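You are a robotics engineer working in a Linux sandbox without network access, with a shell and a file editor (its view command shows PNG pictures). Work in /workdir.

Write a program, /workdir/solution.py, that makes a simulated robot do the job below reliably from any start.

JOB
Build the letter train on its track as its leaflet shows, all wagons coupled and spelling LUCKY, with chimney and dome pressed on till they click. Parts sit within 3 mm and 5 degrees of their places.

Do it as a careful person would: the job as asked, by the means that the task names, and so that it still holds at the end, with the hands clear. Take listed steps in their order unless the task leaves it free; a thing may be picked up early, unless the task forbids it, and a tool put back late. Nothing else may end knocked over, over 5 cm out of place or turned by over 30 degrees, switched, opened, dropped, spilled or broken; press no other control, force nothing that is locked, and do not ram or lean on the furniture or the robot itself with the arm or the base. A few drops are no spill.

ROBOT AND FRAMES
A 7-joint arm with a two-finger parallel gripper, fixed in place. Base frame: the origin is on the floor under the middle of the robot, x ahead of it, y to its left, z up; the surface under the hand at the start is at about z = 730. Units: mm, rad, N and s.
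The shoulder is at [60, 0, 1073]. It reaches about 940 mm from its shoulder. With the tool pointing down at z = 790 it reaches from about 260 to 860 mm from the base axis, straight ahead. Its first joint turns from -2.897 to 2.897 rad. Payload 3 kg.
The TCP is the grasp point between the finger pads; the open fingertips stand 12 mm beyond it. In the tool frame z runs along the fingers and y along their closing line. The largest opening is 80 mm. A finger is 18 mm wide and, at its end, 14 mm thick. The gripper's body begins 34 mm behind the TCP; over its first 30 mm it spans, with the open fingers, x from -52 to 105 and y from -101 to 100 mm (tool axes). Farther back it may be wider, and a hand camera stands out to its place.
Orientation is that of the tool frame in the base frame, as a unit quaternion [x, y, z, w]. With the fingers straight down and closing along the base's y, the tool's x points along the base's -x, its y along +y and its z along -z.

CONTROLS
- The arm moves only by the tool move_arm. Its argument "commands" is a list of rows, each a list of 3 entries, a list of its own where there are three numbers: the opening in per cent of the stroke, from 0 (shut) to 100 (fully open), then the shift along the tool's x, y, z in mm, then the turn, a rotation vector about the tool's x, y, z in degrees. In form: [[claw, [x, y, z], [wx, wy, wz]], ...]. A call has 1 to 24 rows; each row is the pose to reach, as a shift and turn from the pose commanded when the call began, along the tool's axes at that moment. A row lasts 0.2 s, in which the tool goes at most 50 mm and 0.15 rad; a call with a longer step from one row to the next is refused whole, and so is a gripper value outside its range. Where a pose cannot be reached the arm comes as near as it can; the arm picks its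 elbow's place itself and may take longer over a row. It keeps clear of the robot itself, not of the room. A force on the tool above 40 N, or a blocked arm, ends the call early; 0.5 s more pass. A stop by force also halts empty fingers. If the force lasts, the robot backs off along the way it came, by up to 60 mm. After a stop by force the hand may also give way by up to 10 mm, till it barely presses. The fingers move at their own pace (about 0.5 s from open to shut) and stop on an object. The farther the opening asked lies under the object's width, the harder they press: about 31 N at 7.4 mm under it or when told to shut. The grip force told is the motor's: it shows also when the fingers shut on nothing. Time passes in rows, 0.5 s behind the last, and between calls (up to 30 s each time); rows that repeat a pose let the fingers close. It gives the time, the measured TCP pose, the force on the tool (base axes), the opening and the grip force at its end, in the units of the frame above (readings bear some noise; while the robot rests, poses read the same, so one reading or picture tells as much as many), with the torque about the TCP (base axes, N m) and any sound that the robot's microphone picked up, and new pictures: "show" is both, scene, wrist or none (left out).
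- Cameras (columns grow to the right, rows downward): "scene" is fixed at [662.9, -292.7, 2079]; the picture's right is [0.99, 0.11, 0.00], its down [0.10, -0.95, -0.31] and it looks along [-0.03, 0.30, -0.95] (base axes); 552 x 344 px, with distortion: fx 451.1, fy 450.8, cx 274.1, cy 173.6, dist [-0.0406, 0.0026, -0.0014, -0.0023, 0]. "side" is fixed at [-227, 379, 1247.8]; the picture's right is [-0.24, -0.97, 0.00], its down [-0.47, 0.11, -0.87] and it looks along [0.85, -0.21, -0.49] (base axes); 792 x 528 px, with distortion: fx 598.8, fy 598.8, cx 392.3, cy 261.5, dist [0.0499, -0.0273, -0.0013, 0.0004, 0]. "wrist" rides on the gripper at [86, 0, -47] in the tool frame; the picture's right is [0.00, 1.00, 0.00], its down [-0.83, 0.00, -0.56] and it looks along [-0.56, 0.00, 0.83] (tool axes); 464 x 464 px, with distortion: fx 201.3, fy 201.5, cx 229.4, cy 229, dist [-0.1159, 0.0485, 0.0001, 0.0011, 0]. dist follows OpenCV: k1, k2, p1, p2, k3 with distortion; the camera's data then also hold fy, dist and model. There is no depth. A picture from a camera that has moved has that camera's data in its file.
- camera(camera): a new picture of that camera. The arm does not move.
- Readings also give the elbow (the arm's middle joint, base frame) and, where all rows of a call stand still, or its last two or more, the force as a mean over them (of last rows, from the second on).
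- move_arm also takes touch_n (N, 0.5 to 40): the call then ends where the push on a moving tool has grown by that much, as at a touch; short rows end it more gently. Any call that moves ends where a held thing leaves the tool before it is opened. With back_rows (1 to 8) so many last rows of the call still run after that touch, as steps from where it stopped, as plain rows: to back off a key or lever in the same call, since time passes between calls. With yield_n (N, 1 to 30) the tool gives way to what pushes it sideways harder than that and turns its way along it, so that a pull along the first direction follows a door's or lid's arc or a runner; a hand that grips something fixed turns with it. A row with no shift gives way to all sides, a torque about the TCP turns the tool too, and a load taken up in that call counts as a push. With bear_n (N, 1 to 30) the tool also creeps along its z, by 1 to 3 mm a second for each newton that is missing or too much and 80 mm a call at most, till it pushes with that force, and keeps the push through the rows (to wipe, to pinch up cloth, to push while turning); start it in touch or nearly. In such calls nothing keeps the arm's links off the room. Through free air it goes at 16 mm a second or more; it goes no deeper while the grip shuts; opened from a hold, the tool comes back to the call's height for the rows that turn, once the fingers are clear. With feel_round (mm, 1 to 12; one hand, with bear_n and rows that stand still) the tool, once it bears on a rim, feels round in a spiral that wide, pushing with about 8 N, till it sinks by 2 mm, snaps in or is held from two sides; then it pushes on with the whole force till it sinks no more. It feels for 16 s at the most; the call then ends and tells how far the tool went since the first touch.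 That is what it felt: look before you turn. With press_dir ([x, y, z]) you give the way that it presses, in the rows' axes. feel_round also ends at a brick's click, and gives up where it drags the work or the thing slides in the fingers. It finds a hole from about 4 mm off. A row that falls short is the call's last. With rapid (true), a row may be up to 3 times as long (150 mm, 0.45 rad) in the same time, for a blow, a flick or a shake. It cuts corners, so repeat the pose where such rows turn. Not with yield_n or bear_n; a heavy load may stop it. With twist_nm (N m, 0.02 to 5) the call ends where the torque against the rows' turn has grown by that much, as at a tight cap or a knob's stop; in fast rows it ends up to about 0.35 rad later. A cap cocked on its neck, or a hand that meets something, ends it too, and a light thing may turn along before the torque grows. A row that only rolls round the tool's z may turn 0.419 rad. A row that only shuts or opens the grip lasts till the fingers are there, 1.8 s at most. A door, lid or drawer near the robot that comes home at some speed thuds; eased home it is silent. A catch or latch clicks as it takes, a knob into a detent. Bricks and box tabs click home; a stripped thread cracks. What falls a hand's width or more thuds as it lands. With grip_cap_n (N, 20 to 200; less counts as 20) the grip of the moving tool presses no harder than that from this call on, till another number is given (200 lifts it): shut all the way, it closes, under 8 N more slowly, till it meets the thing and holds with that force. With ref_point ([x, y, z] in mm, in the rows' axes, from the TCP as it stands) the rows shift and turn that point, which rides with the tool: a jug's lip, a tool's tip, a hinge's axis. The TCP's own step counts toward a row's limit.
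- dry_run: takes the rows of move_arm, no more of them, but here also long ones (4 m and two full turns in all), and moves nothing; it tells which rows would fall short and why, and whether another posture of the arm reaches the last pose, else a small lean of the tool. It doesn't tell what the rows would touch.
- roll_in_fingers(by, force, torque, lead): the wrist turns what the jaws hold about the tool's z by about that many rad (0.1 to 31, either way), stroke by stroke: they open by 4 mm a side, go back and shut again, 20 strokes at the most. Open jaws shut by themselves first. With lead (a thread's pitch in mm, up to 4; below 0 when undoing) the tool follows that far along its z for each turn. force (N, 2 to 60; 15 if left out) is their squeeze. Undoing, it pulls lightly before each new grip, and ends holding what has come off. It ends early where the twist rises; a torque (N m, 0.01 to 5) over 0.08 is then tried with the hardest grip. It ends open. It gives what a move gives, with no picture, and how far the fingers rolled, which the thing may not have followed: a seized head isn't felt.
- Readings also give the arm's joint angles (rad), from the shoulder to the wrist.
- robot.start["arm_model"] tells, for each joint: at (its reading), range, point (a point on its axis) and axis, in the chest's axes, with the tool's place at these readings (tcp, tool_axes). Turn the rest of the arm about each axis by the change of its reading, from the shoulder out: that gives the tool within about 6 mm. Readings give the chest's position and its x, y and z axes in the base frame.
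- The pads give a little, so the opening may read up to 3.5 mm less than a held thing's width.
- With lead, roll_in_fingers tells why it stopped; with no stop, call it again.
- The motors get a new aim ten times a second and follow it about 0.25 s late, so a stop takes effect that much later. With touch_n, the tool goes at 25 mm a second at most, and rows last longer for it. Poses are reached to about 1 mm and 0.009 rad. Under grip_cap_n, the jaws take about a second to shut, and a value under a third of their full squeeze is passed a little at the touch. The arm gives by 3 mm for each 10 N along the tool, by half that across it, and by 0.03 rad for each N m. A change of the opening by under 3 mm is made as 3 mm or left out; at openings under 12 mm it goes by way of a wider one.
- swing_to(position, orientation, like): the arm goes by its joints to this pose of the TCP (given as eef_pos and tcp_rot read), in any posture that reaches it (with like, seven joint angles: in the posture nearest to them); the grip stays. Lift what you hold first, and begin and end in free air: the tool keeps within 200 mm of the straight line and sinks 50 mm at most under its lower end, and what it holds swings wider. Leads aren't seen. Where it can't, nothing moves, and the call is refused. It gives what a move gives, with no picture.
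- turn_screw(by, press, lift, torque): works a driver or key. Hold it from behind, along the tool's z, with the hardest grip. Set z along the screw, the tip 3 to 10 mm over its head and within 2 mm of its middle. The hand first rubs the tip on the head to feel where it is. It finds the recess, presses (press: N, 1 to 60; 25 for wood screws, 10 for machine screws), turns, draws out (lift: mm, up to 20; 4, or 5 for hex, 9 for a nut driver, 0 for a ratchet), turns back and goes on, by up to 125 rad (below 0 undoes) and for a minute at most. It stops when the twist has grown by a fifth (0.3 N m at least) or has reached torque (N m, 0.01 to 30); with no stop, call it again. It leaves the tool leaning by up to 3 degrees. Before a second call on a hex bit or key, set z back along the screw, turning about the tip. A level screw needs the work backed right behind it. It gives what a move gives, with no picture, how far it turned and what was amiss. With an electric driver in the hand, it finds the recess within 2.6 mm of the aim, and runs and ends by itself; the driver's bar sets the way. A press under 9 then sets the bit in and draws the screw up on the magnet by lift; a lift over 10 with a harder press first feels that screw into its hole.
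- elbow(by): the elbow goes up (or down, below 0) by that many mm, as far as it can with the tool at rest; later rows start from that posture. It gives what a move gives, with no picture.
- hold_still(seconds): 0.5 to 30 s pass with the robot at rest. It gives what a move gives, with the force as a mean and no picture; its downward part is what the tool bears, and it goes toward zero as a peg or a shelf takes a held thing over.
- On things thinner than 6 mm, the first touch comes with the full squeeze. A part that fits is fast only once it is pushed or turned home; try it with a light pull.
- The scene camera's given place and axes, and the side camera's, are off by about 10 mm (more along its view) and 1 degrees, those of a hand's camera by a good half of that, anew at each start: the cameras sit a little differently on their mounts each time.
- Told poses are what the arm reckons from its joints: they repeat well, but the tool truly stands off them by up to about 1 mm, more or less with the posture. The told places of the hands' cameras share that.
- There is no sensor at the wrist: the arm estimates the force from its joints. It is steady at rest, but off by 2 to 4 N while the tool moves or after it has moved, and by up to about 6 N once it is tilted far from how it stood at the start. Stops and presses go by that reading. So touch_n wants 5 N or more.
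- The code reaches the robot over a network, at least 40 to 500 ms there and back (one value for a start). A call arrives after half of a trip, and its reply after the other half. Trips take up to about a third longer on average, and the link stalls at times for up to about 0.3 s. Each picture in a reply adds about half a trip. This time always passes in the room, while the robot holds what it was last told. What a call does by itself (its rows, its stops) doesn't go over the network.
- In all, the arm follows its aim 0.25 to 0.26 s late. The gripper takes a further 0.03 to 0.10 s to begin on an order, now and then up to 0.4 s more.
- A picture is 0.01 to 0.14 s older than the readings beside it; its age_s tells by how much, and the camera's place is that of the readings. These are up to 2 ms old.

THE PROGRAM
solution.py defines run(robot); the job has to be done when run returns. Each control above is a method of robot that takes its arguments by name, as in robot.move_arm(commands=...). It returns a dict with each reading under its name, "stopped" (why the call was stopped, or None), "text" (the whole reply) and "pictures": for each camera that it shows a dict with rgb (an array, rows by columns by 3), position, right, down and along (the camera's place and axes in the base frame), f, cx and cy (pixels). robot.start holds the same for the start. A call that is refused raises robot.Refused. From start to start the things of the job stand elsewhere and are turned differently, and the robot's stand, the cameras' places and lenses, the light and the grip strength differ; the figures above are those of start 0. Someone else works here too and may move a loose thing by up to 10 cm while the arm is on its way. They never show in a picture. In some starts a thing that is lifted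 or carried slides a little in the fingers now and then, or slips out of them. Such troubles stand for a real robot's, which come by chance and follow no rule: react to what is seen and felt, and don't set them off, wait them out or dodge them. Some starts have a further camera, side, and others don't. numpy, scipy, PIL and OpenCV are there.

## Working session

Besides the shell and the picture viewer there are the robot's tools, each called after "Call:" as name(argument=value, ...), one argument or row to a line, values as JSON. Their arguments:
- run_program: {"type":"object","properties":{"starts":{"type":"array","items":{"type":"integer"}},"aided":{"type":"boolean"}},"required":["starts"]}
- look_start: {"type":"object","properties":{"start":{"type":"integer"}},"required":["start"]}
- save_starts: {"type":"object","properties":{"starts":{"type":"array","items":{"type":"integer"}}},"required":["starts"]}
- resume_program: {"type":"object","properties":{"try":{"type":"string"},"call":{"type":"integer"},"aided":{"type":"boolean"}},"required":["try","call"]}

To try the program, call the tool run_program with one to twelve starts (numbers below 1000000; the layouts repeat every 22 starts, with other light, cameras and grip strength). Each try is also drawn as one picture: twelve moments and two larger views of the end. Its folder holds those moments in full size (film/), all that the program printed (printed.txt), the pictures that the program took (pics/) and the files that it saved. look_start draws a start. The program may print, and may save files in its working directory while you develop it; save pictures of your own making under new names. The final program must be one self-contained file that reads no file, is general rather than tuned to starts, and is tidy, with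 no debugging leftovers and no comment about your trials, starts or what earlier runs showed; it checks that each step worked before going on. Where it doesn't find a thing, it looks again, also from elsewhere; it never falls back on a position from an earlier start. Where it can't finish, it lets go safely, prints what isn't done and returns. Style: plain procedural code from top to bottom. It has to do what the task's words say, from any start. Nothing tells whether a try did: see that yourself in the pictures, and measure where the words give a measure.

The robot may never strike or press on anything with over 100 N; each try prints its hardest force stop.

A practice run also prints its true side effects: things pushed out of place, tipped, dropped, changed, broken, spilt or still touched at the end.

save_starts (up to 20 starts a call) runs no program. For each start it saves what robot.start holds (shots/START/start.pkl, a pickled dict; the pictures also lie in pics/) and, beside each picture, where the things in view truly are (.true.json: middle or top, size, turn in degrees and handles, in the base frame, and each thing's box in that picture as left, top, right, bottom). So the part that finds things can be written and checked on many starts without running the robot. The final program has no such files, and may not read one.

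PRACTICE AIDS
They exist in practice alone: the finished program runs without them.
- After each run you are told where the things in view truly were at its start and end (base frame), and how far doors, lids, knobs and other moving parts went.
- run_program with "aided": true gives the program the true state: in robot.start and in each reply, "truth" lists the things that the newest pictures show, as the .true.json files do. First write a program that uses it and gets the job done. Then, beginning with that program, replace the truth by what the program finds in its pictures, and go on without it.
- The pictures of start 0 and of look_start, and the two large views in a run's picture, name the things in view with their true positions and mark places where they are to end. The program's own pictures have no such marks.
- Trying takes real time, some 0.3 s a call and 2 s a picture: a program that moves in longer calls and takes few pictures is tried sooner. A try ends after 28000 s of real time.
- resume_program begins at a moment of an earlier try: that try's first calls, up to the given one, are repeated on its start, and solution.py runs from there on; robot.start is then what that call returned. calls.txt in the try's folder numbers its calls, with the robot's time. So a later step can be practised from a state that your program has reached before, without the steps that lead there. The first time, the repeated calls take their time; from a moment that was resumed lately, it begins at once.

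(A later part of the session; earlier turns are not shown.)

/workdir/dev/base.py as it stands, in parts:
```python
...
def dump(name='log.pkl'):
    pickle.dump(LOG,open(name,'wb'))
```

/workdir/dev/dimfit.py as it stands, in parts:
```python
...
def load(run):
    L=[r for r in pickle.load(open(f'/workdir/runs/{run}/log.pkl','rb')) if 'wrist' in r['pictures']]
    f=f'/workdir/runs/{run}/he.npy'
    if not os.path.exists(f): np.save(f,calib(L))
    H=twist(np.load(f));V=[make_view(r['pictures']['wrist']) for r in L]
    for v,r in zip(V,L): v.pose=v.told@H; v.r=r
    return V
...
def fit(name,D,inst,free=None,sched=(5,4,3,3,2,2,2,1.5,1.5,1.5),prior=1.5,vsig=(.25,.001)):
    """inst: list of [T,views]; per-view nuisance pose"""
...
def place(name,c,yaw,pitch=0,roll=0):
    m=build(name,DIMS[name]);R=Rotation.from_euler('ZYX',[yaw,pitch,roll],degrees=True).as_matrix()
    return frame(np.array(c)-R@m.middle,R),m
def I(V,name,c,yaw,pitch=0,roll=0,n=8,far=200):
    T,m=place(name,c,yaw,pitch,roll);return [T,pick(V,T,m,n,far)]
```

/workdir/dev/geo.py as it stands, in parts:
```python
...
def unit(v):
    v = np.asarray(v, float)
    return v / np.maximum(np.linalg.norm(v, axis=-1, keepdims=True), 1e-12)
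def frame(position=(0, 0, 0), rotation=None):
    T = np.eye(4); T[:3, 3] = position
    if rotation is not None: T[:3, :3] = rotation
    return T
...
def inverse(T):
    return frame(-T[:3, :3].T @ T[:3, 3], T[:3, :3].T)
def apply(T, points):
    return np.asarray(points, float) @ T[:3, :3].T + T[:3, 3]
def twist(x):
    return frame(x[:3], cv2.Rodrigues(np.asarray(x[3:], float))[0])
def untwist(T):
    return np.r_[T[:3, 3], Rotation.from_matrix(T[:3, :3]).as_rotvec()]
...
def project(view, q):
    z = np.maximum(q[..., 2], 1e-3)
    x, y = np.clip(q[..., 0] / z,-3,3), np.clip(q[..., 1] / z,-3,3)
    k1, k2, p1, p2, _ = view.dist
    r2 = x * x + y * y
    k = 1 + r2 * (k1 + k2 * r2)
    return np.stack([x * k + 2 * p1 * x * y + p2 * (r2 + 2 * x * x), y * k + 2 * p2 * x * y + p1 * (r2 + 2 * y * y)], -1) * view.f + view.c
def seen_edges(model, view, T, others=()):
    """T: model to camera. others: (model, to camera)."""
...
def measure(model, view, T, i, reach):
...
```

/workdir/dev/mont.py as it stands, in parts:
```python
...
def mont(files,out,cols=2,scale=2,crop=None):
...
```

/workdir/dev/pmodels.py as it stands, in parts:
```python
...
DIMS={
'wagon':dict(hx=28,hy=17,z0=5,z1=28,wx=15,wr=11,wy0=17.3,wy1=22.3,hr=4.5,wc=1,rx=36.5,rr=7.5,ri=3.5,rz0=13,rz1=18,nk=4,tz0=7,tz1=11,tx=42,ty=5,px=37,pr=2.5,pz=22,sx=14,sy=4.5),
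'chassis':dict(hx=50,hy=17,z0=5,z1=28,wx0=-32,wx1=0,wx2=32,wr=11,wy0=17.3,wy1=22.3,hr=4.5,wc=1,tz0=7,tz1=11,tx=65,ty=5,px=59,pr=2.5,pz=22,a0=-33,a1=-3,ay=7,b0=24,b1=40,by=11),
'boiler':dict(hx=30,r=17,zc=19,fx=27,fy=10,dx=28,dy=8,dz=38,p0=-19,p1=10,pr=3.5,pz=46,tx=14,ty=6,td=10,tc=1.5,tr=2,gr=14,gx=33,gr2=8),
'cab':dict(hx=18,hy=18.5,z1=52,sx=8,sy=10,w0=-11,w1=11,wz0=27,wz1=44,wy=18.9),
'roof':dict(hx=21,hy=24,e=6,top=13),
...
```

```bash
cd /workdir/dev; cat d1.py base.py mont.py siftcal.py d2.py explore2.py; cat /tmp/tr.py; ls ../shots/0 ../shots/0/pics; python3 -c "
import json;d=json.load(open('/workdir/shots/0/pics/000_scene.true.json'));print(json.dumps(d)[:2500])"
```

```text
from dimfit import *
V=load('005_start0');V20=load('006_start20');V18=load('006_start18');V5=load('006_start5');V10=load('006_start10');V21=load('006_start21')
out=[]
def do(name,inst,show=(0,2,4),**k):
    D,ims=fit(name,DIMS[name],inst,**k);D,ims=fit(name,D,inst,sched=(3,2,2,2,1.5,1.5,1.5));out.extend(ims[i] for i in show);R[name]=D
R={}
do('wagon',[I(V,'wagon',(535,65,761),20),I(V,'wagon',(603,10,761),48),I(V20,'wagon',(680,-53,761),-161)],show=(0,1,2,4))
do('chassis',[I(V5,'chassis',(-86,471,761),-135)],show=(0,1,2,4))
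do('boiler',[I(V,'boiler',(357,422,765),-45),I(V18,'boiler',(302,670,746),-158,0,79)],show=(0,2,9,10))
do('cab',[I(V,'cab',(429,349,768),-45,n=12)],show=(0,2))
do('roof',[I(V,'roof',(492,286,749),-45),I(V20,'roof',(457,247,740),54)],show=(0,9))
mont(out,'/tmp/a.png',4,1.15);pickle.dump(R,open('R1.pkl','wb'))
import numpy as np, cv2, pickle, time, os
from scipy.spatial.transform import Rotation as Rot

def T_of(p,R):
    T=np.eye(4);T[:3,:3]=R;T[:3,3]=p;return T
def pose_of(r): return T_of(np.array(r['eef_pos'],float),Rot.from_quat(r['tcp_rot']).as_matrix())
class S: pass
LOG=[]
def init(robot):
    S.robot=robot;S.r=robot.start;S.cmd=pose_of(robot.start);S.claw=100
def go(T,claw=None,show=None,step=45,ang=0.13,**kw):
    if claw is None: claw=S.claw
    S.claw=claw
    T0=S.cmd.copy()
    d=T[:3,3]-T0[:3,3]; w=Rot.from_matrix(T0[:3,:3].T@T[:3,:3]).as_rotvec()
    n=max(1,int(np.ceil(max(np.linalg.norm(d)/step,np.linalg.norm(w)/ang))))
    P=[T_of(T0[:3,3]+d*k/n,T0[:3,:3]@Rot.from_rotvec(w*k/n).as_matrix()) for k in range(1,n+1)]
    if show: P+= [P[-1]]*2
    while P:
        ch,P=P[:24],P[24:]
        rows=[]
        for Q in ch:
            D=np.linalg.inv(S.cmd)@Q
            rows.append([claw,D[:3,3].tolist(),np.degrees(Rot.from_matrix(D[:3,:3]).as_rotvec()).tolist()])
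        a=dict(commands=rows,**kw)
        if show and not P: a['show']=show
        S.r=S.robot.move_arm(**a)
        S.cmd=ch[-1]
        M=pose_of(S.r)
        err=np.linalg.norm(M[:3,3]-S.cmd[:3,3])
        if S.r['stopped'] or err>4:
            print('STOP',S.r['text']);S.cmd=M;break
    E=np.linalg.inv(S.cmd)@pose_of(S.r)
    print('go',np.round(T[:3,3]),'err',np.round(E[:3,3],2),np.round(np.degrees(Rot.from_matrix(E[:3,:3]).as_rotvec()),2),np.round(S.r['joint angles'],2),S.r['contact_force'],S.r['t'])
    if show: LOG.append(S.r)
    return S.r
def tool(yaw,tilt=0,side=0):
    """yaw: heading of -x tool (deg); tilt>0: fingers point toward heading"""
    return (Rot.from_euler('z',yaw,degrees=True)*Rot.from_euler('y',180-tilt,degrees=True)*Rot.from_euler('x',side,degrees=True)).as_matrix()
CAMP=np.array([86,0,-47.]);CAMA=np.array([-.562,0,.827])
def aim(p,yaw,tilt,dist):
    R=tool(yaw,tilt)
    return T_of(np.array(p)-R@(CAMP+CAMA*dist),R)
def dump(name='log.pkl'):
    pickle.dump(LOG,open(name,'wb'))
import sys,cv2,numpy as np
def mont(files,out,cols=2,scale=2,crop=None):
    ims=[]
    for f in files:
        im=cv2.imread(f) if isinstance(f,str) else f
        if crop: im=im[crop[1]:crop[3],crop[0]:crop[2]]
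        ims.append(cv2.resize(im,None,fx=scale,fy=scale,interpolation=cv2.INTER_CUBIC))
    h=max(i.shape[0] for i in ims);w=max(i.shape[1] for i in ims)
    ims=[np.pad(i,((0,h-i.shape[0]),(0,w-i.shape[1]),(0,0))) for i in ims]
    while len(ims)%cols: ims.append(ims[0]*0)
    cv2.imwrite(out,np.vstack([np.hstack(ims[i:i+cols]) for i in range(0,len(ims),cols)]))
if __name__=='__main__':
    crop=None if sys.argv[4]=='-' else [int(x) for x in sys.argv[4].split(',')]
    mont(sys.argv[5:],sys.argv[1],int(sys.argv[2]),float(sys.argv[3]),crop)
import pickle,cv2,numpy as np,sys
from scipy.spatial.transform import Rotation as Rot
from scipy.optimize import least_squares
def camT(p):
    T=np.eye(4);T[:3,:3]=np.c_[p['right'],p['down'],p['along']];T[:3,3]=p['position']
    u,_,v=np.linalg.svd(T[:3,:3]);T[:3,:3]=u@v;return T
def dT(x):
    T=np.eye(4);T[:3,:3]=Rot.from_rotvec(x[3:]).as_matrix();T[:3,3]=x[:3];return T
def calib(L):
    sift=cv2.SIFT_create(contrastThreshold=0.02);F=[]
    for r in L:
        p=r['pictures']['wrist'];g=cv2.cvtColor(p['rgb'],cv2.COLOR_RGB2GRAY)
        m=np.ones(g.shape,np.uint8);m[290:,:175]=0;m[290:,300:]=0;m[420:]=0
        k,d=sift.detectAndCompute(g,m)
        K=np.array([[p['f'],0,p['cx']],[0,p['fy'],p['cy']],[0,0,1]])
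        x=cv2.undistortPointsIter(np.array([q.pt for q in k])[:,None]-0.25,K,p['dist'],None,None,(3,50,1e-9))[:,0]
        x=np.c_[x,np.ones(len(x))];F.append((x/np.linalg.norm(x,axis=1)[:,None],d,camT(p)))
    M=[];bf=cv2.BFMatcher()
    for i in range(len(F)):
        for j in range(i):
            if np.linalg.norm(F[i][2][:3,3]-F[j][2][:3,3])<40: continue
            m=[(a.queryIdx,a.trainIdx) for a,b in bf.knnMatch(F[i][1],F[j][1],k=2) if a.distance<.65*b.distance]
            if len(m)>8: m=np.array(m);M.append((i,j,F[i][0][m[:,0]],F[j][0][m[:,1]]))
    def res(x):
        H=dT(x);T=[f[2]@H for f in F];o=[]
        for i,j,a,b in M:
            A=a@T[i][:3,:3].T;B=b@T[j][:3,:3].T;t=T[i][:3,3]-T[j][:3,3];t=t/np.linalg.norm(t)
            na=np.cross(t,A);nb=np.cross(t,B)
            o.append((na*B).sum(1)/np.sqrt((na**2).sum(1)+(nb**2).sum(1))*201)
        return np.concatenate(o)
    x=np.zeros(6)
    for s in (5,1,.4):
        x=least_squares(res,x,loss='cauchy',f_scale=s,x_scale=[1,1,1,.005,.005,.005]).x
    r=res(x);print(len(M),len(r),np.median(abs(r)),x[:3].round(2),np.degrees(x[3:]).round(3))
    return x
if __name__=='__main__':
    L=pickle.load(open(sys.argv[1],'rb'))
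    for r in L[:3]:
        T=np.eye(4);T[:3,:3]=Rot.from_quat(r['tcp_rot']).as_matrix();T[:3,3]=r['eef_pos']
        print((np.linalg.inv(T)@camT(r['pictures']['wrist']))[:3].round(4).tolist())
    print(r['eef_pos'],r['tcp_rot'],r['joint angles'],r['pictures']['wrist']['position'],r['pictures']['wrist']['right'])
    calib(L);calib(L[::2]);calib(L[1::2])
from dimfit import *
ims=[]
def rays(v,uv):
    K=np.array([[v.f[0],0,v.c[0]],[0,v.f[1],v.c[1]],[0,0,1]])
    x=cv2.undistortPointsIter(np.array(uv,float).reshape(-1,1,2),K,v.dist,None,None,(3,30,1e-9))[:,0]
    return unit(np.c_[x,np.ones(len(x))])
def pads(V):
    g=np.array([v.rgb.max(2) for v in V]).astype(np.float32)
    g/=np.percentile(g[:,380:],80,axis=(1,2))[:,None,None]
    hi=np.percentile(g,85,axis=0)
    m=cv2.morphologyEx((hi<.5).astype(np.uint8),cv2.MORPH_OPEN,np.ones((5,5)))
    m[:265]=0;m[390:]=0
    n,l,st,c=cv2.connectedComponentsWithStats(m);k=1+np.argsort(-st[1:,4])[:2];k=k[np.argsort(c[k,0])]
    ims.append(np.dstack([np.clip(hi*200,0,255).astype(np.uint8)]*2+[np.where(m,90,np.clip(hi*200,0,255)).astype(np.uint8)])[250:464])
    return c[k],st[k,4]
for run in ['005_start0','006_start5','006_start20','006_start21','006_start18','006_start10']:
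    V=load(run);c,a=pads(V[:12]);v=V[0]
    Tt=frame(v.r['eef_pos'],Rotation.from_quat(v.r['tcp_rot']).as_matrix());C=inverse(Tt)@v.pose
    d=rays(v,c)@C[:3,:3].T
    print(run,c.round(1).tolist(),a,'mount',C[:3,3].round(1),'at x=3',(C[:3,3]+d*((3-C[0,3])/d[:,0])[:,None]).round(1).tolist())
mont(ims,'/tmp/a.png',3,1.3)
def tourfar(pts):
    for p in pts:
        az=np.degrees(np.arctan2(p[1],p[0]-60))
        go(T_of(S.cmd[:3,3]*[1,1,0]+[0,0,880],S.cmd[:3,:3]))
        for rel,tilt,dist in [(-60,5,150),(-25,25,130),(0,0,130),(25,25,130),(60,5,150)]:
            T=aim(p,az+rel,tilt,dist);T[2,3]=max(T[2,3],815)
            go(T,show='wrist')
def run(robot):
    init(robot)
    x=round(robot.start['eef_pos'][0])
    go(T_of(S.cmd[:3,3]*[1,1,0]+[0,0,950],tool(np.degrees(np.arctan2(S.cmd[1,3],S.cmd[0,3]-60)))))
    if x==469: # 20
        tour([(711,-116,760),(707,64,775),(650,223,750),(520,368,740),(457,247,740)])
    if x==433: tour([(302,670,746)])
    if x==449:
        tour([(136,437,744),(174,487,755),(-86,471,761),(-86,471,761)][:3])
        tour([(555,595,770)])
    if x==414:
        tourfar([(855,-95,738),(751,-178,760)])
    if x==154:
        tour([(234,603,738),(655,291,750)])
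        tour([(720,290,750)])
    if x==245:
        p=robot.start['pictures']['side']
        c=p['position']+p['along']*420; c[2]=max(c[2],900)
        head=np.degrees(np.arctan2(p['along'][1],p['along'][0]))
        print(c,head)
        for d in (180,90,135):
            go(T_of(c,tool(head+d)))
            r=robot.camera(camera='side');r.update({k:S.r[k] for k in ('eef_pos','tcp_rot','joint angles','width')});LOG.append(r)
        go(T_of([450,250,900],tool(0)))
        for claw in (100,75,50,25,0):
            go(S.cmd,claw=claw);go(S.cmd,show='wrist');print(S.r['text'])
        # is the track loose?
        t=[q for q in robot.start['truth'] if q['name']=='display track'][0]
        a=np.radians(t['yaw']);u=np.array([np.cos(a),np.sin(a),0]);b=np.array(t['centre'])-u*246
        b[2]=850;go(T_of(b,tool(t['yaw']+90)),claw=50,show='wrist')
        b[2]=770;go(T_of(b,tool(t['yaw']+90)),show='wrist')
        go(S.cmd,claw=0);print(S.r['text'])
        for k in range(3):
            b-=u*4;go(T_of(b,tool(t['yaw']+90)),touch_n=20);print(S.r['text'])
        go(S.cmd,claw=50)
        b[2]=850;go(T_of(b,tool(t['yaw']+90)),claw=50,show='wrist')
    dump()
import json,sys
for s in range(22):
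    d={}
    for c in ['scene','wrist','side']:
        try: t=json.load(open(f'shots/{s}/pics/000_{c}.true.json'))
        except: continue
        for x in t['things']:
            d[(x['name'],tuple(x['centre']))]=x
    print('--',s)
    for k,x in sorted(d.items()):
        print('  ',x['name'],x['centre'],x['size'],x['yaw'],x['tilt'],x['foot_top_z'],{a:b for a,b in x.items() if a not in('name','centre','size','yaw','tilt','foot_top_z','box')} or '')
../shots/0:
pics
start.pkl

../shots/0/pics:
000_scene.json
000_scene.png
000_scene.true.json
000_side.json
000_side.png
000_side.true.json
000_wrist.json
000_wrist.png
000_wrist.true.json
{"time_s": 0.0, "things": [{"name": "display track", "centre": [670.0, 273.0, 753.0], "size": [544.0, 90.0, 46.0], "yaw": -45.0, "tilt": 0, "foot_top_z": [730.0, 776.0], "box": [224, 62, 357, 202]}, {"name": "engine chassis", "centre": [236.0, 323.0, 755.0], "size": [115.0, 46.0, 28.0], "yaw": 170.0, "tilt": 19, "foot_top_z": [722.0, 788.0]}, {"name": "engine boiler", "centre": [357.0, 422.0, 765.0], "size": [63.0, 34.0, 56.0], "yaw": -45.0, "tilt": 0, "foot_top_z": [737.0, 793.0], "box": [187, 65, 206, 86]}, {"name": "engine cab", "centre": [429.0, 349.0, 768.0], "size": [36.0, 38.0, 62.0], "yaw": -45.0, "tilt": 0, "foot_top_z": [737.0, 799.0], "box": [206, 85, 224, 107]}, {"name": "cab roof", "centre": [492.0, 286.0, 749.0], "size": [42.0, 48.0, 21.0], "yaw": -45.0, "tilt": 0, "foot_top_z": [739.0, 760.0], "box": [223, 110, 243, 128]}, {"name": "train wagon", "centre": [535.0, 65.0, 761.0], "size": [86.0, 46.0, 28.0], "yaw": 20.0, "tilt": 0, "foot_top_z": [747.0, 775.0], "box": [224, 177, 252, 195]}, {"name": "red letter", "centre": [720.0, 27.0, 768.0], "size": [46.0, 18.0, 63.0], "yaw": -42.0, "tilt": 0, "foot_top_z": [737.0, 800.0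], "box": [290, 195, 305, 212]}, {"name": "train wagon", "centre": [603.0, 10.0, 761.0], "size": [86.0, 46.0, 28.0], "yaw": 48.0, "tilt": 0, "foot_top_z": [747.0, 775.0], "box": [247, 194, 270, 217]}, {"name": "orange letter", "centre": [943.0, -62.0, 761.0], "size": [46.0, 18.0, 63.0], "yaw": 32.0, "tilt": 0, "foot_top_z": [730.0, 793.0], "box": [361, 233, 381, 248]}, {"name": "train wagon", "centre": [658.0, -40.0, 761.0], "size": [86.0, 46.0, 28.0], "yaw": 48.0, "tilt": 0, "foot_top_z": [747.0, 775.0], "box": [263, 212, 287, 235]}, {"name": "yellow letter", "centre": [895.0, -2.0, 761.0], "size": [46.0, 18.0, 63.0], "yaw": 4.0, "tilt": 0, "foot_top_z": [730.0, 793.0], "box": [347, 214, 364, 224]}, {"name": "train wagon", "centre": [714.0, -91.0, 761.0], "size": [86.0, 46.0, 28.0], "yaw": 48.0, "tilt": 0, "foot_top_z": [747.0, 775.0], "box": [281, 231, 304, 254]}, {"name": "green letter", "centre": [616.0, 122.0, 768.0], "size": [46.0, 18.0, 63.0], "yaw": -42.0, "tilt": 0, "foot_top_z": [737.0, 800.0], "box": [259, 161, 273, 179]}, {"name": "train wagon", "centre": [767.0, -171.0, 761.0], "size": [86.0, 46.0, 28.0], "yaw": 31.0, "tilt": 0, "foot_top_z": [747.0, 775.0], "box": [295, 261, 322, 283]}, {"name": "purple letter", "centre": [668.0, 74.0, 768.0], "size": [46.0, 18.0, 63.0], "yaw": -42.0, "tilt": 0, "foot_top_z": [7
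```

View /workdir/start0/pics/000_side.png

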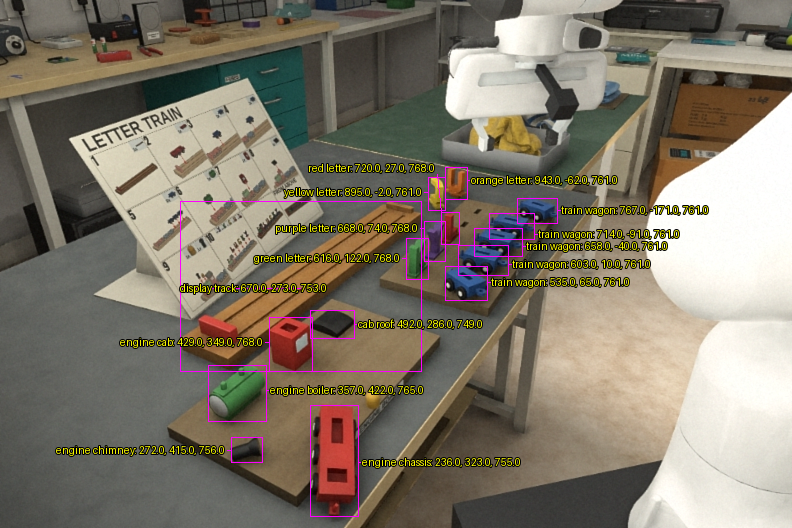

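```bash
cd /workdir/dev; python3 - <<'E'
import pickle,numpy as np
R=pickle.load(open('R1.pkl','rb'))
for k,v in R.items(): print(k,{a:round(float(b),2) for a,b in v.items()})
E
cd /workdir; python3 /tmp/tr.py > /tmp/tr.txt; for s in 0 5 10 18 20 21; do awk -v s="-- $s" '$0==s{f=1;print;next} /^--/{f=0} f' /tmp/tr.txt | cut -c1-110; done
```

```text
wagon {'hx': 27.91, 'hy': 17.96, 'z0': 4.64, 'z1': 27.5, 'wx': 15.01, 'wr': 10.72, 'wy0': 17.96, 'wy1': 22.56, 'hr': 4.06, 'wc': 0.38, 'rx': 37.03, 'rr': 7.23, 'ri': 3.18, 'rz0': 14.03, 'rz1': 18.96, 'nk': 4.13, 'tz0': 5.89, 'tz1': 10.22, 'tx': 41.75, 'ty': 5.06, 'px': 36.96, 'pr': 2.47, 'pz': 22.1, 'sx': 12.35, 'sy': 4.3}
chassis {'hx': 50.68, 'hy': 17.89, 'z0': 8.74, 'z1': 27.39, 'wx0': -32.87, 'wx1': 0.01, 'wx2': 32.96, 'wr': 10.73, 'wy0': 18.05, 'wy1': 22.8, 'hr': 4.04, 'wc': 0.8, 'tz0': 8.83, 'tz1': 12.23, 'tx': 64.24, 'ty': 4.94, 'px': 59.77, 'pr': 2.46, 'pz': 21.58, 'a0': -35.18, 'a1': -4.58, 'ay': 6.32, 'b0': 23.59, 'b1': 38.26, 'by': 10.31}
boiler {'hx': 29.96, 'r': 16.94, 'zc': 19.84, 'fx': 27.73, 'fy': 10.66, 'dx': 27.74, 'dy': 8.05, 'dz': 37.46, 'p0': -18.41, 'p1': 10.66, 'pr': 3.2, 'pz': 45.88, 'tx': 14.64, 'ty': 4.96, 'td': 9.82, 'tc': 1.61, 'tr': 2.44, 'gr': 14.53, 'gx': 32.56, 'gr2': 8.27}
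cab {'hx': 17.82, 'hy': 18.82, 'z1': 51.59, 'sx': 7.34, 'sy': 10.33, 'w0': -11.14, 'w1': 11.19, 'wz0': 25.53, 'wz1': 44.28, 'wy': 19.3}
roof {'hx': 20.9, 'hy': 23.92, 'e': 7.43, 'top': 12.56}
-- 0
   cab roof [492.0, 286.0, 749.0] [42.0, 48.0, 21.0] -45.0 0 [739.0, 760.0] 
   display track [670.0, 273.0, 753.0] [544.0, 90.0, 46.0] -45.0 0 [730.0, 776.0] 
   engine boiler [357.0, 422.0, 765.0] [63.0, 34.0, 56.0] -45.0 0 [737.0, 793.0] 
   engine cab [429.0, 349.0, 768.0] [36.0, 38.0, 62.0] -45.0 0 [737.0, 799.0] 
   engine chassis [236.0, 323.0, 755.0] [115.0, 46.0, 28.0] 170.0 19 [722.0, 788.0] 
   engine chimney [272.0, 415.0, 756.0] [21.0, 21.0, 29.0] 165.0 82 [740.0, 771.0] 
   green letter [616.0, 122.0, 768.0] [46.0, 18.0, 63.0] -42.0 0 [737.0, 800.0] 
   orange letter [943.0, -62.0, 761.0] [46.0, 18.0, 63.0] 32.0 0 [730.0, 793.0] 
   purple letter [668.0, 74.0, 768.0] [46.0, 18.0, 63.0] -42.0 0 [737.0, 800.0] 
   red letter [720.0, 27.0, 768.0] [46.0, 18.0, 63.0] -42.0 0 [737.0, 800.0] 
   train wagon [535.0, 65.0, 761.0] [86.0, 46.0, 28.0] 20.0 0 [747.0, 775.0] 
   train wagon [603.0, 10.0, 761.0] [86.0, 46.0, 28.0] 48.0 0 [747.0, 775.0] 
   train wagon [658.0, -40.0, 761.0] [86.0, 46.0, 28.0] 48.0 0 [747.0, 775.0] 
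   train wagon [714.0, -91.0, 761.0] [86.0, 46.0, 28.0] 48.0 0 [747.0, 775.0] 
   train wagon [767.0, -171.0, 761.0] [86.0, 46.0, 28.0] 31.0 0 [747.0, 775.0] 
   yellow letter [895.0, -2.0, 761.0] [46.0, 18.0, 63.0] 4.0 0 [730.0, 793.0] 
-- 5
   cab roof [114.0, 595.0, 749.0] [42.0, 48.0, 21.0] 6.0 0 [739.0, 760.0] 
   display track [262.0, 735.0, 753.0] [544.0, 90.0, 46.0] -1.0 0 [730.0, 776.0] 
   engine boiler [-76.0, 574.0, 765.0] [63.0, 34.0, 56.0] 6.0 0 [737.0, 793.0] 
   engine cab [25.0, 585.0, 768.0] [36.0, 38.0, 62.0] 6.0 0 [737.0, 799.0] 
   engine chassis [-86.0, 471.0, 761.0] [115.0, 46.0, 28.0] -135.0 0 [747.0, 775.0] 
   engine chimney [136.0, 437.0, 744.0] [21.0, 21.0, 29.0] -40.0 180 [730.0, 759.0] 
   green letter [345.0, 595.0, 768.0] [46.0, 18.0, 63.0] 0.0 0 [737.0, 800.0] 
   orange letter [609.0, 682.0, 761.0] [46.0, 18.0, 63.0] -153.0 0 [730.0, 793.0] 
   purple letter [415.0, 595.0, 768.0] [46.0, 18.0, 63.0] 0.0 0 [737.0, 800.0] 
   red letter [485.0, 595.0, 768.0] [46.0, 18.0, 63.0] 0.0 0 [737.0, 800.0] 
   train wagon [319.0, 484.0, 761.0] [86.0, 46.0, 28.0] -70.0 0 [747.0, 775.0] 
   train wagon [410.0, 504.0, 761.0] [86.0, 46.0, 28.0] 90.0 0 [747.0, 775.0] 
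   train wagon [485.0, 504.0, 761.0] [86.0, 46.0, 28.0] 90.0 0 [747.0, 775.0] 
   train wagon [564.0, 462.0, 761.0] [86.0, 46.0, 28.0] -125.0 0 [747.0, 775.0] 
   train wagon [667.0, 518.0, 761.0] [86.0, 46.0, 28.0] -129.0 0 [747.0, 775.0] 
   yellow letter [555.0, 595.0, 768.0] [46.0, 18.0, 63.0] 0.0 0 [737.0, 800.0] 
-- 10
   cab roof [436.0, 321.0, 749.0] [42.0, 48.0, 21.0] -44.0 0 [739.0, 760.0] 
   display track [652.0, 316.0, 753.0] [544.0, 90.0, 46.0] -47.0 0 [730.0, 776.0] 
   engine boiler [299.0, 455.0, 765.0] [63.0, 34.0, 56.0] -44.0 0 [737.0, 793.0] 
   engine cab [372.0, 384.0, 768.0] [36.0, 38.0, 62.0] -44.0 0 [737.0, 799.0] 
   engine chassis [207.0, 419.0, 761.0] [115.0, 46.0, 28.0] 165.0 0 [747.0, 775.0] 
   engine chimney [294.0, 377.0, 756.0] [21.0, 21.0, 29.0] 151.0 83 [744.0, 768.0] 
   green letter [594.0, 177.0, 768.0] [46.0, 18.0, 63.0] -45.0 0 [737.0, 800.0] 
   orange letter [751.0, -178.0, 761.0] [46.0, 18.0, 63.0] -79.0 0 [730.0, 793.0] 
   purple letter [623.0, 252.0, 749.0] [46.0, 18.0, 63.0] -44.0 59 [725.0, 773.0] 
   red letter [693.0, 78.0, 768.0] [46.0, 18.0, 63.0] -45.0 0 [737.0, 800.0] 
   train wagon [490.0, 162.0, 751.0] [86.0, 46.0, 28.0] -80.0 30 [717.0, 786.0] 
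   train wagon [548.0, 40.0, 761.0] [86.0, 46.0, 28.0] -149.0 0 [747.0, 775.0] 
   train wagon [628.0, 13.0, 761.0] [86.0, 46.0, 28.0] 45.0 0 [747.0, 775.0] 
   train wagon [727.0, -37.0, 761.0] [86.0, 46.0, 28.0] -142.0 0 [747.0, 775.0] 
   train wagon [871.0, 15.0, 745.0] [86.0, 46.0, 28.0] 41.0 3 [729.0, 761.0] 
   yellow letter [855.0, -95.0, 738.0] [46.0, 18.0, 63.0] -106.0 92 [728.0, 749.0] 
-- 18
   cab roof [580.0, 373.0, 740.0] [42.0, 48.0, 21.0] 32.0 0 [730.0, 751.0] 
   display track [651.0, 443.0, 753.0] [544.0, 90.0, 46.0] -46.0 0 [730.0, 776.0] 
   engine boiler [302.0, 670.0, 746.0] [63.0, 34.0, 56.0] -158.0 79 [724.0, 768.0] 
   engine cab [431.0, 481.0, 768.0] [36.0, 38.0, 62.0] -45.0 0 [737.0, 799.0] 
   engine chassis [301.0, 429.0, 761.0] [115.0, 46.0, 28.0] 66.0 0 [747.0, 775.0] 
   engine chimney [314.0, 549.0, 756.0] [21.0, 21.0, 29.0] 130.0 82 [740.0, 771.0] 
   green letter [629.0, 283.0, 768.0] [46.0, 18.0, 63.0] -45.0 0 [737.0, 800.0] 
   orange letter [940.0, 101.0, 761.0] [46.0, 18.0, 63.0] -50.0 0 [730.0, 793.0] 
   purple letter [679.0, 233.0, 768.0] [46.0, 18.0, 63.0] -45.0 0 [737.0, 800.0] 
   red letter [803.0, 210.0, 753.0] [46.0, 18.0, 63.0] -37.0 47 [725.0, 781.0] 
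   train wagon [555.0, 252.0, 761.0] [86.0, 46.0, 28.0] -90.0 0 [747.0, 775.0] 
   train wagon [595.0, 161.0, 761.0] [86.0, 46.0, 28.0] -141.0 0 [747.0, 775.0] 
   train wagon [664.0, 119.0, 761.0] [86.0, 46.0, 28.0] 45.0 0 [747.0, 775.0] 
   train wagon [717.0, 66.0, 761.0] [86.0, 46.0, 28.0] 45.0 0 [747.0, 775.0] 
   train wagon [811.0, -17.0, 753.0] [86.0, 46.0, 28.0] -84.0 22 [722.0, 784.0] 
   yellow letter [879.0, 140.0, 761.0] [46.0, 18.0, 63.0] -88.0 0 [730.0, 793.0] 
-- 20
   cab roof [457.0, 247.0, 740.0] [42.0, 48.0, 21.0] 54.0 0 [730.0, 751.0] 
   display track [624.0, 337.0, 753.0] [544.0, 90.0, 46.0] -46.0 0 [730.0, 776.0] 
   engine boiler [268.0, 482.0, 765.0] [63.0, 34.0, 56.0] -42.0 0 [737.0, 793.0] 
   engine cab [344.0, 414.0, 768.0] [36.0, 38.0, 62.0] -42.0 0 [737.0, 799.0] 
   engine chassis [126.0, 405.0, 752.0] [115.0, 46.0, 28.0] 140.0 25 [730.0, 774.0] 
   engine chimney [293.0, 379.0, 756.0] [21.0, 21.0, 29.0] 25.0 82 [740.0, 771.0] 
   green letter [559.0, 212.0, 768.0] [46.0, 18.0, 63.0] -45.0 0 [737.0, 800.0] 
   orange letter [711.0, -116.0, 761.0] [46.0, 18.0, 63.0] 44.0 0 [730.0, 793.0] 
   purple letter [650.0, 223.0, 750.0] [46.0, 18.0, 63.0] 135.0 55 [725.0, 776.0] 
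   red letter [658.0, 113.0, 768.0] [46.0, 18.0, 63.0] -45.0 0 [737.0, 800.0] 
   train wagon [436.0, 116.0, 752.0] [86.0, 46.0, 28.0] 155.0 25 [729.0, 775.0] 
   train wagon [540.0, 102.0, 761.0] [86.0, 46.0, 28.0] 45.0 0 [747.0, 775.0] 
   train wagon [596.0, 21.0, 761.0] [86.0, 46.0, 28.0] -105.0 0 [747.0, 775.0] 
   train wagon [680.0, -53.0, 761.0] [86.0, 46.0, 28.0] -161.0 0 [747.0, 775.0] 
   train wagon [830.0, 58.0, 744.0] [86.0, 46.0, 28.0] -92.0 0 [730.0, 758.0] 
   yellow letter [707.0, 64.0, 768.0] [46.0, 18.0, 63.0] -45.0 0 [737.0, 800.0] 
-- 21
   cab roof [481.0, 262.0, 740.0] [42.0, 48.0, 21.0] 121.0 0 [730.0, 751.0] 
   display track [589.0, 460.0, 753.0] [544.0, 90.0, 46.0] -49.0 0 [730.0, 776.0] 
   engine boiler [326.0, 527.0, 765.0] [63.0, 34.0, 56.0] -47.0 0 [737.0, 793.0] 
   engine cab [396.0, 452.0, 768.0] [36.0, 38.0, 62.0] -47.0 0 [737.0, 799.0] 
   engine chassis [181.0, 480.0, 755.0] [115.0, 46.0, 28.0] -95.0 21 [728.0, 781.0] 
   engine chimney [282.0, 422.0, 756.0] [21.0, 21.0, 29.0] -169.0 82 [740.0, 771.0] 
   green letter [655.0, 291.0, 750.0] [46.0, 18.0, 63.0] 125.0 57 [725.0, 775.0] 
   orange letter [825.0, 144.0, 761.0] [46.0, 18.0, 63.0] 4.0 0 [730.0, 793.0] 
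   purple letter [643.0, 198.0, 768.0] [46.0, 18.0, 63.0] -45.0 0 [737.0, 800.0] 
   red letter [693.0, 149.0, 768.0] [46.0, 18.0, 63.0] -45.0 0 [737.0, 800.0] 
   train wagon [517.0, 200.0, 761.0] [86.0, 46.0, 28.0] 52.0 0 [747.0, 775.0] 
   train wagon [575.0, 137.0, 761.0] [86.0, 46.0, 28.0] 45.0 0 [747.0, 775.0] 
   train wagon [599.0, 34.0, 753.0] [86.0, 46.0, 28.0] -32.0 25 [728.0, 777.0] 
   train wagon [718.0, -88.0, 753.0] [86.0, 46.0, 28.0] -133.0 26 [720.0, 786.0] 
   train wagon [885.0, 71.0, 744.0] [86.0, 46.0, 28.0] 135.0 0 [730.0, 758.0] 
   yellow letter [742.0, 99.0, 768.0] [46.0, 18.0, 63.0] -45.0 0 [737.0, 800.0] 
```

```bash
cd /workdir/dev; cat >> dimfit.py <<'E'
def fit_he(V,insts,H0,sched=(8,8,6,6,5,4,3,3,2,2,2,1.5,1.5),show=False):
    """insts: list of [model,T]; refine hand-eye H"""
    H=H0.copy();N=6+6*len(insts)
    for reach in sched:
        A=np.zeros((N,N));b=np.zeros(N);rs=[]
        for v in V:
            v.pose=v.told@H
            for a,(m,Tw) in enumerate(insts):
                T=inverse(v.pose)@Tw;c=apply(T,m.middle)
                if c[2]<20 or np.linalg.norm(c)>330+m.radius: continue
                i,rim=seen_edges(m,v,T)
                if len(i)<5: continue
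                tg,n,w=measure(m,v,T,i,reach)
                P=m.points[i];q=apply(T,P);uv=project(v,q);r=((tg-uv)*n).sum(1);w=w*(uv[:,1]<290)
                G=np.stack([((project(v,q+.01*e)-uv)*n).sum(1)/.01 for e in np.eye(3)],1);Gm=G@T[:3,:3]
                w=w/(1+(r/(.25*reach))**2)**2/.3**2*.3;rs.append(r[w>.3])
                J=np.hstack([-G,-np.cross(q,G),Gm,np.cross(P,Gm)]);ix=np.r_[0:6,6+6*a:12+6*a]
                A[np.ix_(ix,ix)]+=J.T@(J*w[:,None]);b[ix]+=J.T@(w*r)
        A+=np.diag(np.tile([.1]*3+[200]*3,1+len(insts)));x=np.linalg.solve(A,b)
        H=H@twist(x[:6])
        for a in range(len(insts)): insts[a][1]=insts[a][1]@twist(x[6+6*a:12+6*a])
    for v in V: v.pose=v.told@H
    print('he',untwist(H)[:3].round(2),np.degrees(untwist(H)[3:]).round(2),'rms',np.concatenate(rs).std().round(2),len(np.concatenate(rs)))
    for m,T in insts: print('   ',apply(T,m.middle).round(1),T[2,3].round(2),Rotation.from_matrix(T[:3,:3]).as_euler('ZYX',degrees=True).round(1))
    return H
def rays(v,uv):
    K=np.array([[v.f[0],0,v.c[0]],[0,v.f[1],v.c[1]],[0,0,1]])
    x=cv2.undistortPointsIter(np.array(uv,float).reshape(-1,1,2),K,v.dist,None,None,(3,30,1e-9))[:,0]
    return unit(np.c_[x,np.ones(len(x))])
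def pad_he(V):
    from scipy.optimize import least_squares
    g=np.array([v.rgb.max(2) for v in V]).astype(np.float32)
    g/=np.percentile(g[:,380:],80,axis=(1,2))[:,None,None]
    hi=np.percentile(g,85,axis=0)
    m=cv2.morphologyEx((hi<.5).astype(np.uint8),cv2.MORPH_OPEN,np.ones((5,5)));m[:265]=0;m[390:]=0
    n,l,st,c=cv2.connectedComponentsWithStats(m);k=1+np.argsort(-st[1:,4])[:2];c=c[k[np.argsort(c[k,0])]]
    v=V[0];Tt=frame(v.r['eef_pos'],Rotation.from_quat(v.r['tcp_rot']).as_matrix());C=inverse(Tt)@v.told
    f=lambda x:np.r_[(project(v,apply(inverse(C@twist(x)),[(3,-44.6,3.3),(3,44.6,3.3)]))-c).ravel(),x[:3]/6,x[3:]/.007]
    x=least_squares(f,np.zeros(6),x_scale=[1,1,1,.01,.01,.01]).x;print('pad',x[:3].round(1),np.degrees(x[3:]).round(2));return twist(x)
E
python3 - <<'E'
import re
s=open('pmodels.py').read()
s=re.sub(r"'wagon':dict\(.*\n","'wagon':dict(hx=28,hy=18,z0=9,z1=27.6,wx=15,wr=10.8,wy0=18,wy1=22.7,hr=4,wc=.6,rx=37,rr=7.25,ri=3.2,rz0=14,rz1=19,nk=4.1,tz0=9,tz1=12.2,tx=41.8,ty=5,px=37,pr=2.5,pz=22,sx=12.35,sy=4.3),\n",s)
s=re.sub(r"'chassis':dict\(.*\n","'chassis':dict(hx=50.8,hy=18,z0=9,z1=27.6,wx0=-33,wx1=0,wx2=33,wr=10.8,wy0=18,wy1=22.7,hr=4,wc=.6,tz0=9,tz1=12.2,tx=64.6,ty=5,px=60,pr=2.5,pz=22,a0=-35.3,a1=-4.7,ay=6.3,b0=23.7,b1=38.3,by=10.3),\n",s)
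s=re.sub(r"'boiler':dict\(.*\n","'boiler':dict(hx=30,r=17,zc=19.9,fx=27.75,fy=10.65,dx=27.75,dy=8,dz=37.5,p0=-18.7,p1=10.3,pr=3.2,pz=46,tx=15,ty=6,td=10,tc=1.5,tr=2.4,gr=14.5,gx=32.6,gr2=8.3),\n",s)
s=re.sub(r"'cab':dict\(.*\n","'cab':dict(hx=17.85,hy=18.85,z1=51.7,sx=7.3,sy=10.3,w0=-11.15,w1=11.15,wz0=25.5,wz1=44.3,wy=19.2),\n",s)
s=re.sub(r"'roof':dict\(.*\n","'roof':dict(hx=20.9,hy=23.9,e=7.4,top=12.6),\n",s)
open('pmodels.py','w').write(s)
E
cat > d3.py <<'E'
from dimfit import *
def P(*a):
    T,m=place(*a);return [m,T]
S={'005_start0':[P('wagon',(535,65,761),20),P('wagon',(603,10,761),48),P('wagon',(658,-40,761),48),P('cab',(429,349,768),-45),P('boiler',(357,422,765),-45),P('roof',(492,286,749),-45)],
'006_start20':[P('wagon',(680,-53,761),-161),P('wagon',(596,21,761),-105),P('wagon',(540,102,761),45),P('roof',(457,247,740),54),P('cab',(344,414,768),-42)],
'006_start18':[P('cab',(431,481,768),-45),P('chassis',(301,429,761),66),P('boiler',(302,670,746),-158,0,79)],
'006_start5':[P('chassis',(-86,471,761),-135),P('cab',(25,585,768),6),P('boiler',(-76,574,765),6),P('roof',(114,595,749),6),P('wagon',(485,504,761),90),P('wagon',(564,462,761),-125)],
'006_start10':[P('wagon',(727,-37,761),-142),P('wagon',(628,13,761),45),P('wagon',(871,15,745),41)],
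'006_start21':[P('boiler',(326,527,765),-47),P('cab',(396,452,768),-47),P('wagon',(517,200,761),52),P('wagon',(575,137,761),45)]}
for run,ins in S.items():
    V=load(run);print(run,len(V),np.load(f'/workdir/runs/{run}/he.npy').round(3))
    H=fit_he(V,ins,pad_he(V[:12]));np.save(f'/workdir/runs/{run}/he2.npy',untwist(H))
E
time python3 d3.py
```

```text
005_start0 63 [-3.510e+00 -3.400e-02  2.229e+00  4.000e-03  2.000e-03 -4.000e-03]
pad [-3.  -0.5  2.2] [ 0.01 -0.07 -0.09]
he [-3.74 -0.41  2.2 ] [ 0.1   0.2  -0.19] rms 0.26 19645
    [535.2  64.8 760.5] 746.73 [19.5 -0.2 -0.2]
    [602.5  10.1 760.4] 746.63 [47.9 -0.  -0.1]
    [657.9 -40.4 760.3] 746.5 [47.8 -0.  -0.2]
    [428.9 349.  767.5] 746.7 [-45.3  -0.2  -0. ]
    [357.6 420.8 764.6] 746.59 [-45.1   0.2  -0.1]
    [492.2 285.3 749.2] 746.94 [-45.2  -0.2  -0.2]
006_start20 35 [ 0.785  1.388  0.964  0.007  0.004 -0.007]
pad [1.7 0.  6.6] [ 0.02 -0.   -0.04]
he [0.82 1.4  6.29] [ 0.41  0.29 -0.46] rms 0.25 7262
    [680.1 -54.  761.3] 747.53 [-1.612e+02 -2.000e-01  1.000e-01]
    [596.6  19.7 761.1] 747.38 [-105.4   -0.2    0.2]
    [540.4 101.2 761.2] 747.46 [45.  -0.3  0.2]
    [457.9 246.3 741. ] 738.69 [53.6  0.3  0.1]
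    [345.5 412.8 769.5] 748.81 [-41.7   6.5  -0. ]
006_start18 7 [-4.1090e+00  8.8930e+00  2.0297e+01  2.0000e-02  1.7000e-02 -1.9000e-02]
pad [-2.8  1.5  6.3] [0.01 0.06 0.19]
he [-3.67  4.98  5.78] [ 0.9   0.39 -0.54] rms 0.22 1190
    [428.7 492.1 773.3] 753.39 [-35.9 -17.1   4.1]
    [304.1 424.5 760.2] 746.54 [65.3  0.9  0.9]
    [301.  670.4 747. ] 743.66 [-157.4    0.2   79.2]
006_start5 28 [ 5.1900e-01  3.7990e+00 -1.3948e+01  3.0000e-03 -2.0000e-03 -1.0000e-03]
pad [  0.8   3.  -13.6] [-0.06  0.08  0.2 ]
he [  0.63   3.48 -14.35] [ 0.04 -0.18 -0.09] rms 0.21 8925
    [-85.7 470.6 761.1] 747.33 [-1.355e+02 -0.000e+00 -1.000e-01]
    [ 24.8 584.7 768.2] 747.31 [ 6.2 -0.1  0.2]
    [-75.8 573.7 765.2] 747.22 [6.3 0.1 0.3]
    [114.2 594.5 749.8] 747.51 [ 6.3 -0.1 -0.1]
    [485.  503.4 761.3] 747.54 [89.9 -0.1 -0.1]
    [563.7 461.6 761. ] 747.28 [-125.     0.3   -0.5]
006_start10 10 [ 1.892e+00 -5.687e+00 -2.879e+00 -7.000e-03  1.000e-03 -7.000e-03]
pad [ 2.8 -4.2 -4. ] [0.02 0.06 0.07]
he [ 2.14 -3.92 -4.39] [-0.33 -0.11 -0.31] rms 0.24 1999
    [727.1 -36.7 761.4] 747.67 [-142.3    0.     0.3]
    [628.7  11.8 762.2] 748.46 [45.5  0.3  0.6]
    [871.1  14.5 745.1] 731.29 [40.5  3.1  0.1]
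006_start21 21 [-0.929 -2.918  4.948 -0.01  -0.005  0.009]
pad [-1.8 -1.8  4.3] [ 0.03 -0.04 -0.04]
he [-1.44 -2.34  4.45] [-0.48 -0.14  0.35] rms 0.24 1620
    [326.8 526.9 764.7] 746.67 [-46.7  -0.2   0.5]
    [390.6 461.5 772.9] 752.97 [-46.9 -16.9  -2.4]
    [516.8 199.4 759.6] 745.83 [52.4 -0.  -0. ]
    [575.6 136.7 760.1] 746.3 [45.2  0.3 -0.4]
real	0m13.470s
user	0m16.601s
sys	0m0.369s
```

```bash
cd /workdir/dev; sed -i "s#f=f'/workdir/runs/{run}/he.npy'#f=f'/workdir/runs/{run}/he2.npy'#" dimfit.py
cat > d4.py <<'E'
from dimfit import *
V=load('005_start0');V20=load('006_start20');V18=load('006_start18');V5=load('006_start5');V10=load('006_start10');V21=load('006_start21')
out=[]
def do(name,inst,show=(0,2,4),**k):
    D,ims=fit(name,DIMS[name],inst,**k);D,ims=fit(name,D,inst,sched=(3,2,2,2,1.5,1.5,1.5));out.extend(ims[i] for i in show);R[name]=D
R={}
do('L',[I(V,'L',(720,27,768),-42),I(V20,'L',(658,113,768),-45),I(V5,'L',(485,595,768),0)],show=(0,1,2))
do('U',[I(V20,'U',(711,-116,761),44),I(V10,'U',(751,-178,761),-79),I(V5,'U',(609,682,761),-153)],show=(0,1,2))
do('C',[I(V20,'C',(707,64,768),-45),I(V5,'C',(555,595,768),0)],show=(0,1,2))
do('K',[I(V,'K',(616,122,768),-42,n=12),I(V20,'K',(559,212,768),-45)],show=(0,1,2))
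do('Y',[I(V,'Y',(668,74,768),-42,n=12),I(V21,'Y',(643,198,768),-45)],show=(0,1,2))
mont(out,'/tmp/a.png',5,.95);pickle.dump(R,open('R2.pkl','wb'))
E
time python3 d4.py
```

```text
L rms 0.18 nu 0.1 px=22.96 py=8.95 pz=4.37 hy=6.82 x0=-16.73 x1=-5.10 x2=18.89 z1=15.27 top=52.57
   mid [719.3  27.2 767.9] org z 746.62 ypr [-42.3  -0.    0.1]
   mid [657.8 112.7 768.9] org z 747.58 ypr [-45.   -0.1   0. ]
   mid [485.  594.8 769.1] org z 747.77 ypr [-0.1 -0.1 -0.1]
L rms 0.18 nu 0.1 px=22.97 py=8.94 pz=4.37 hy=6.81 x0=-16.73 x1=-5.09 x2=18.90 z1=15.28 top=52.56
   mid [719.3  27.2 767.9] org z 746.63 ypr [-42.3  -0.    0.1]
   mid [657.8 112.7 768.8] org z 747.57 ypr [-45.1  -0.1  -0. ]
   mid [485.  594.8 769.1] org z 747.78 ypr [-0.1 -0.1 -0.1]
U rms 0.21 nu 0.08 px=22.98 py=8.96 pz=4.75 hy=6.82 x0=19.87 x1=9.09 z1=15.61 top=52.67 cx=12.12? cz=12.65 ix=6.04 iz=18.67
   mid [ 710.7 -116.8  762. ] org z 740.65 ypr [43.9  0.1 -0.1]
   mid [ 750.6 -178.1  761.8] org z 740.47 ypr [-78.9   0.    0.2]
   mid [608.8 682.  761.9] org z 740.59 ypr [-1.533e+02  1.000e-01 -3.000e-01]
U rms 0.21 nu 0.09 px=22.97 py=8.92 pz=4.85 hy=6.82 x0=19.87 x1=9.10 z1=15.64 top=52.70 cx=12.01? cz=12.73 ix=6.04 iz=18.70
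   mid [ 710.7 -116.8  762. ] org z 740.62 ypr [43.9  0.1 -0.1]
   mid [ 750.6 -178.1  761.8] org z 740.45 ypr [-78.9   0.    0.2]
   mid [608.8 682.  761.9] org z 740.57 ypr [-1.533e+02  1.000e-01 -3.000e-01]
C rms 0.2 nu 0.11 px=23.10 py=9.03 pz=4.33 hy=7.01 x0=-19.40 x1=-7.95 x2=18.97 z1=15.21 z2=41.85 top=52.41 cx=-11.12 cz=12.88? cz2=43.95? ix=-5.05 iz=18.18? iz2=38.79? tx=13.00? ty=4.00? td=10.00? tc=1.50? tr=2.00?
   mid [707.4  63.2 769. ] org z 747.76 ypr [-45.   0.   0.]
   mid [554.9 594.7 768.9] org z 747.71 ypr [-0.1 -0.1 -0. ]
C rms 0.21 nu 0.11 px=23.12 py=9.03 pz=4.33 hy=7.00 x0=-19.04 x1=-7.84 x2=18.99 z1=15.21 z2=41.84 top=52.42 cx=-11.04 cz=12.40? cz2=44.43 ix=-5.02 iz=18.28? iz2=38.87? tx=13.00? ty=4.00? td=10.00? tc=1.50? tr=2.00?
   mid [707.3  63.1 769. ] org z 747.79 ypr [-45.  -0.   0.]
   mid [554.9 594.7 768.9] org z 747.73 ypr [-0.1 -0.1  0. ]
K rms 0.21 nu 0.1 px=22.80 py=9.00 pz=4.51 hy=6.88 x0=-18.68 x1=-8.13 top=52.52 a0=5.97 a1=19.81 az0=31.33? az1=15.60? b0=7.69? b1=22.63 bz0=24.89? bz1=37.87?
   mid [615.8 121.4 768.1] org z 746.83 ypr [-42.4   0.1   0.1]
   mid [559.  211.7 768.7] org z 747.42 ypr [-45.   -0.2  -0.1]
K rms 0.21 nu 0.11 px=22.83 py=9.01 pz=4.52 hy=6.87 x0=-18.68 x1=-8.13 top=52.50 a0=5.94 a1=19.73 az0=31.49? az1=15.42? b0=7.73? b1=22.69 bz0=24.82? bz1=37.83?
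   mid [615.8 121.4 768.1] org z 746.86 ypr [-42.4   0.1   0.1]
   mid [559.  211.7 768.7] org z 747.46 ypr [-45.   -0.1  -0.1]
Y rms 0.19 nu 0.13 px=22.90 py=8.95 pz=4.50 hy=6.85 x0=5.76 z1=24.84 top=52.52 a0=8.97 a1=21.80 vz=35.19
   mid [667.6  74.3 767.9] org z 746.67 ypr [-42.3   0.1   0.1]
   mid [643.6 197.9 767.6] org z 746.3 ypr [-44.9  -0.   -0. ]
Y rms 0.19 nu 0.13 px=22.90 py=8.95 pz=4.51 hy=6.84 x0=5.76 z1=24.84 top=52.53 a0=8.97 a1=21.80 vz=35.23
   mid [667.6  74.3 767.9] org z 746.67 ypr [-42.3   0.1   0.1]
   mid [643.6 197.9 767.6] org z 746.3 ypr [-44.9  -0.   -0. ]
real	0m5.892s
user	0m9.312s
sys	0m0.613s
```

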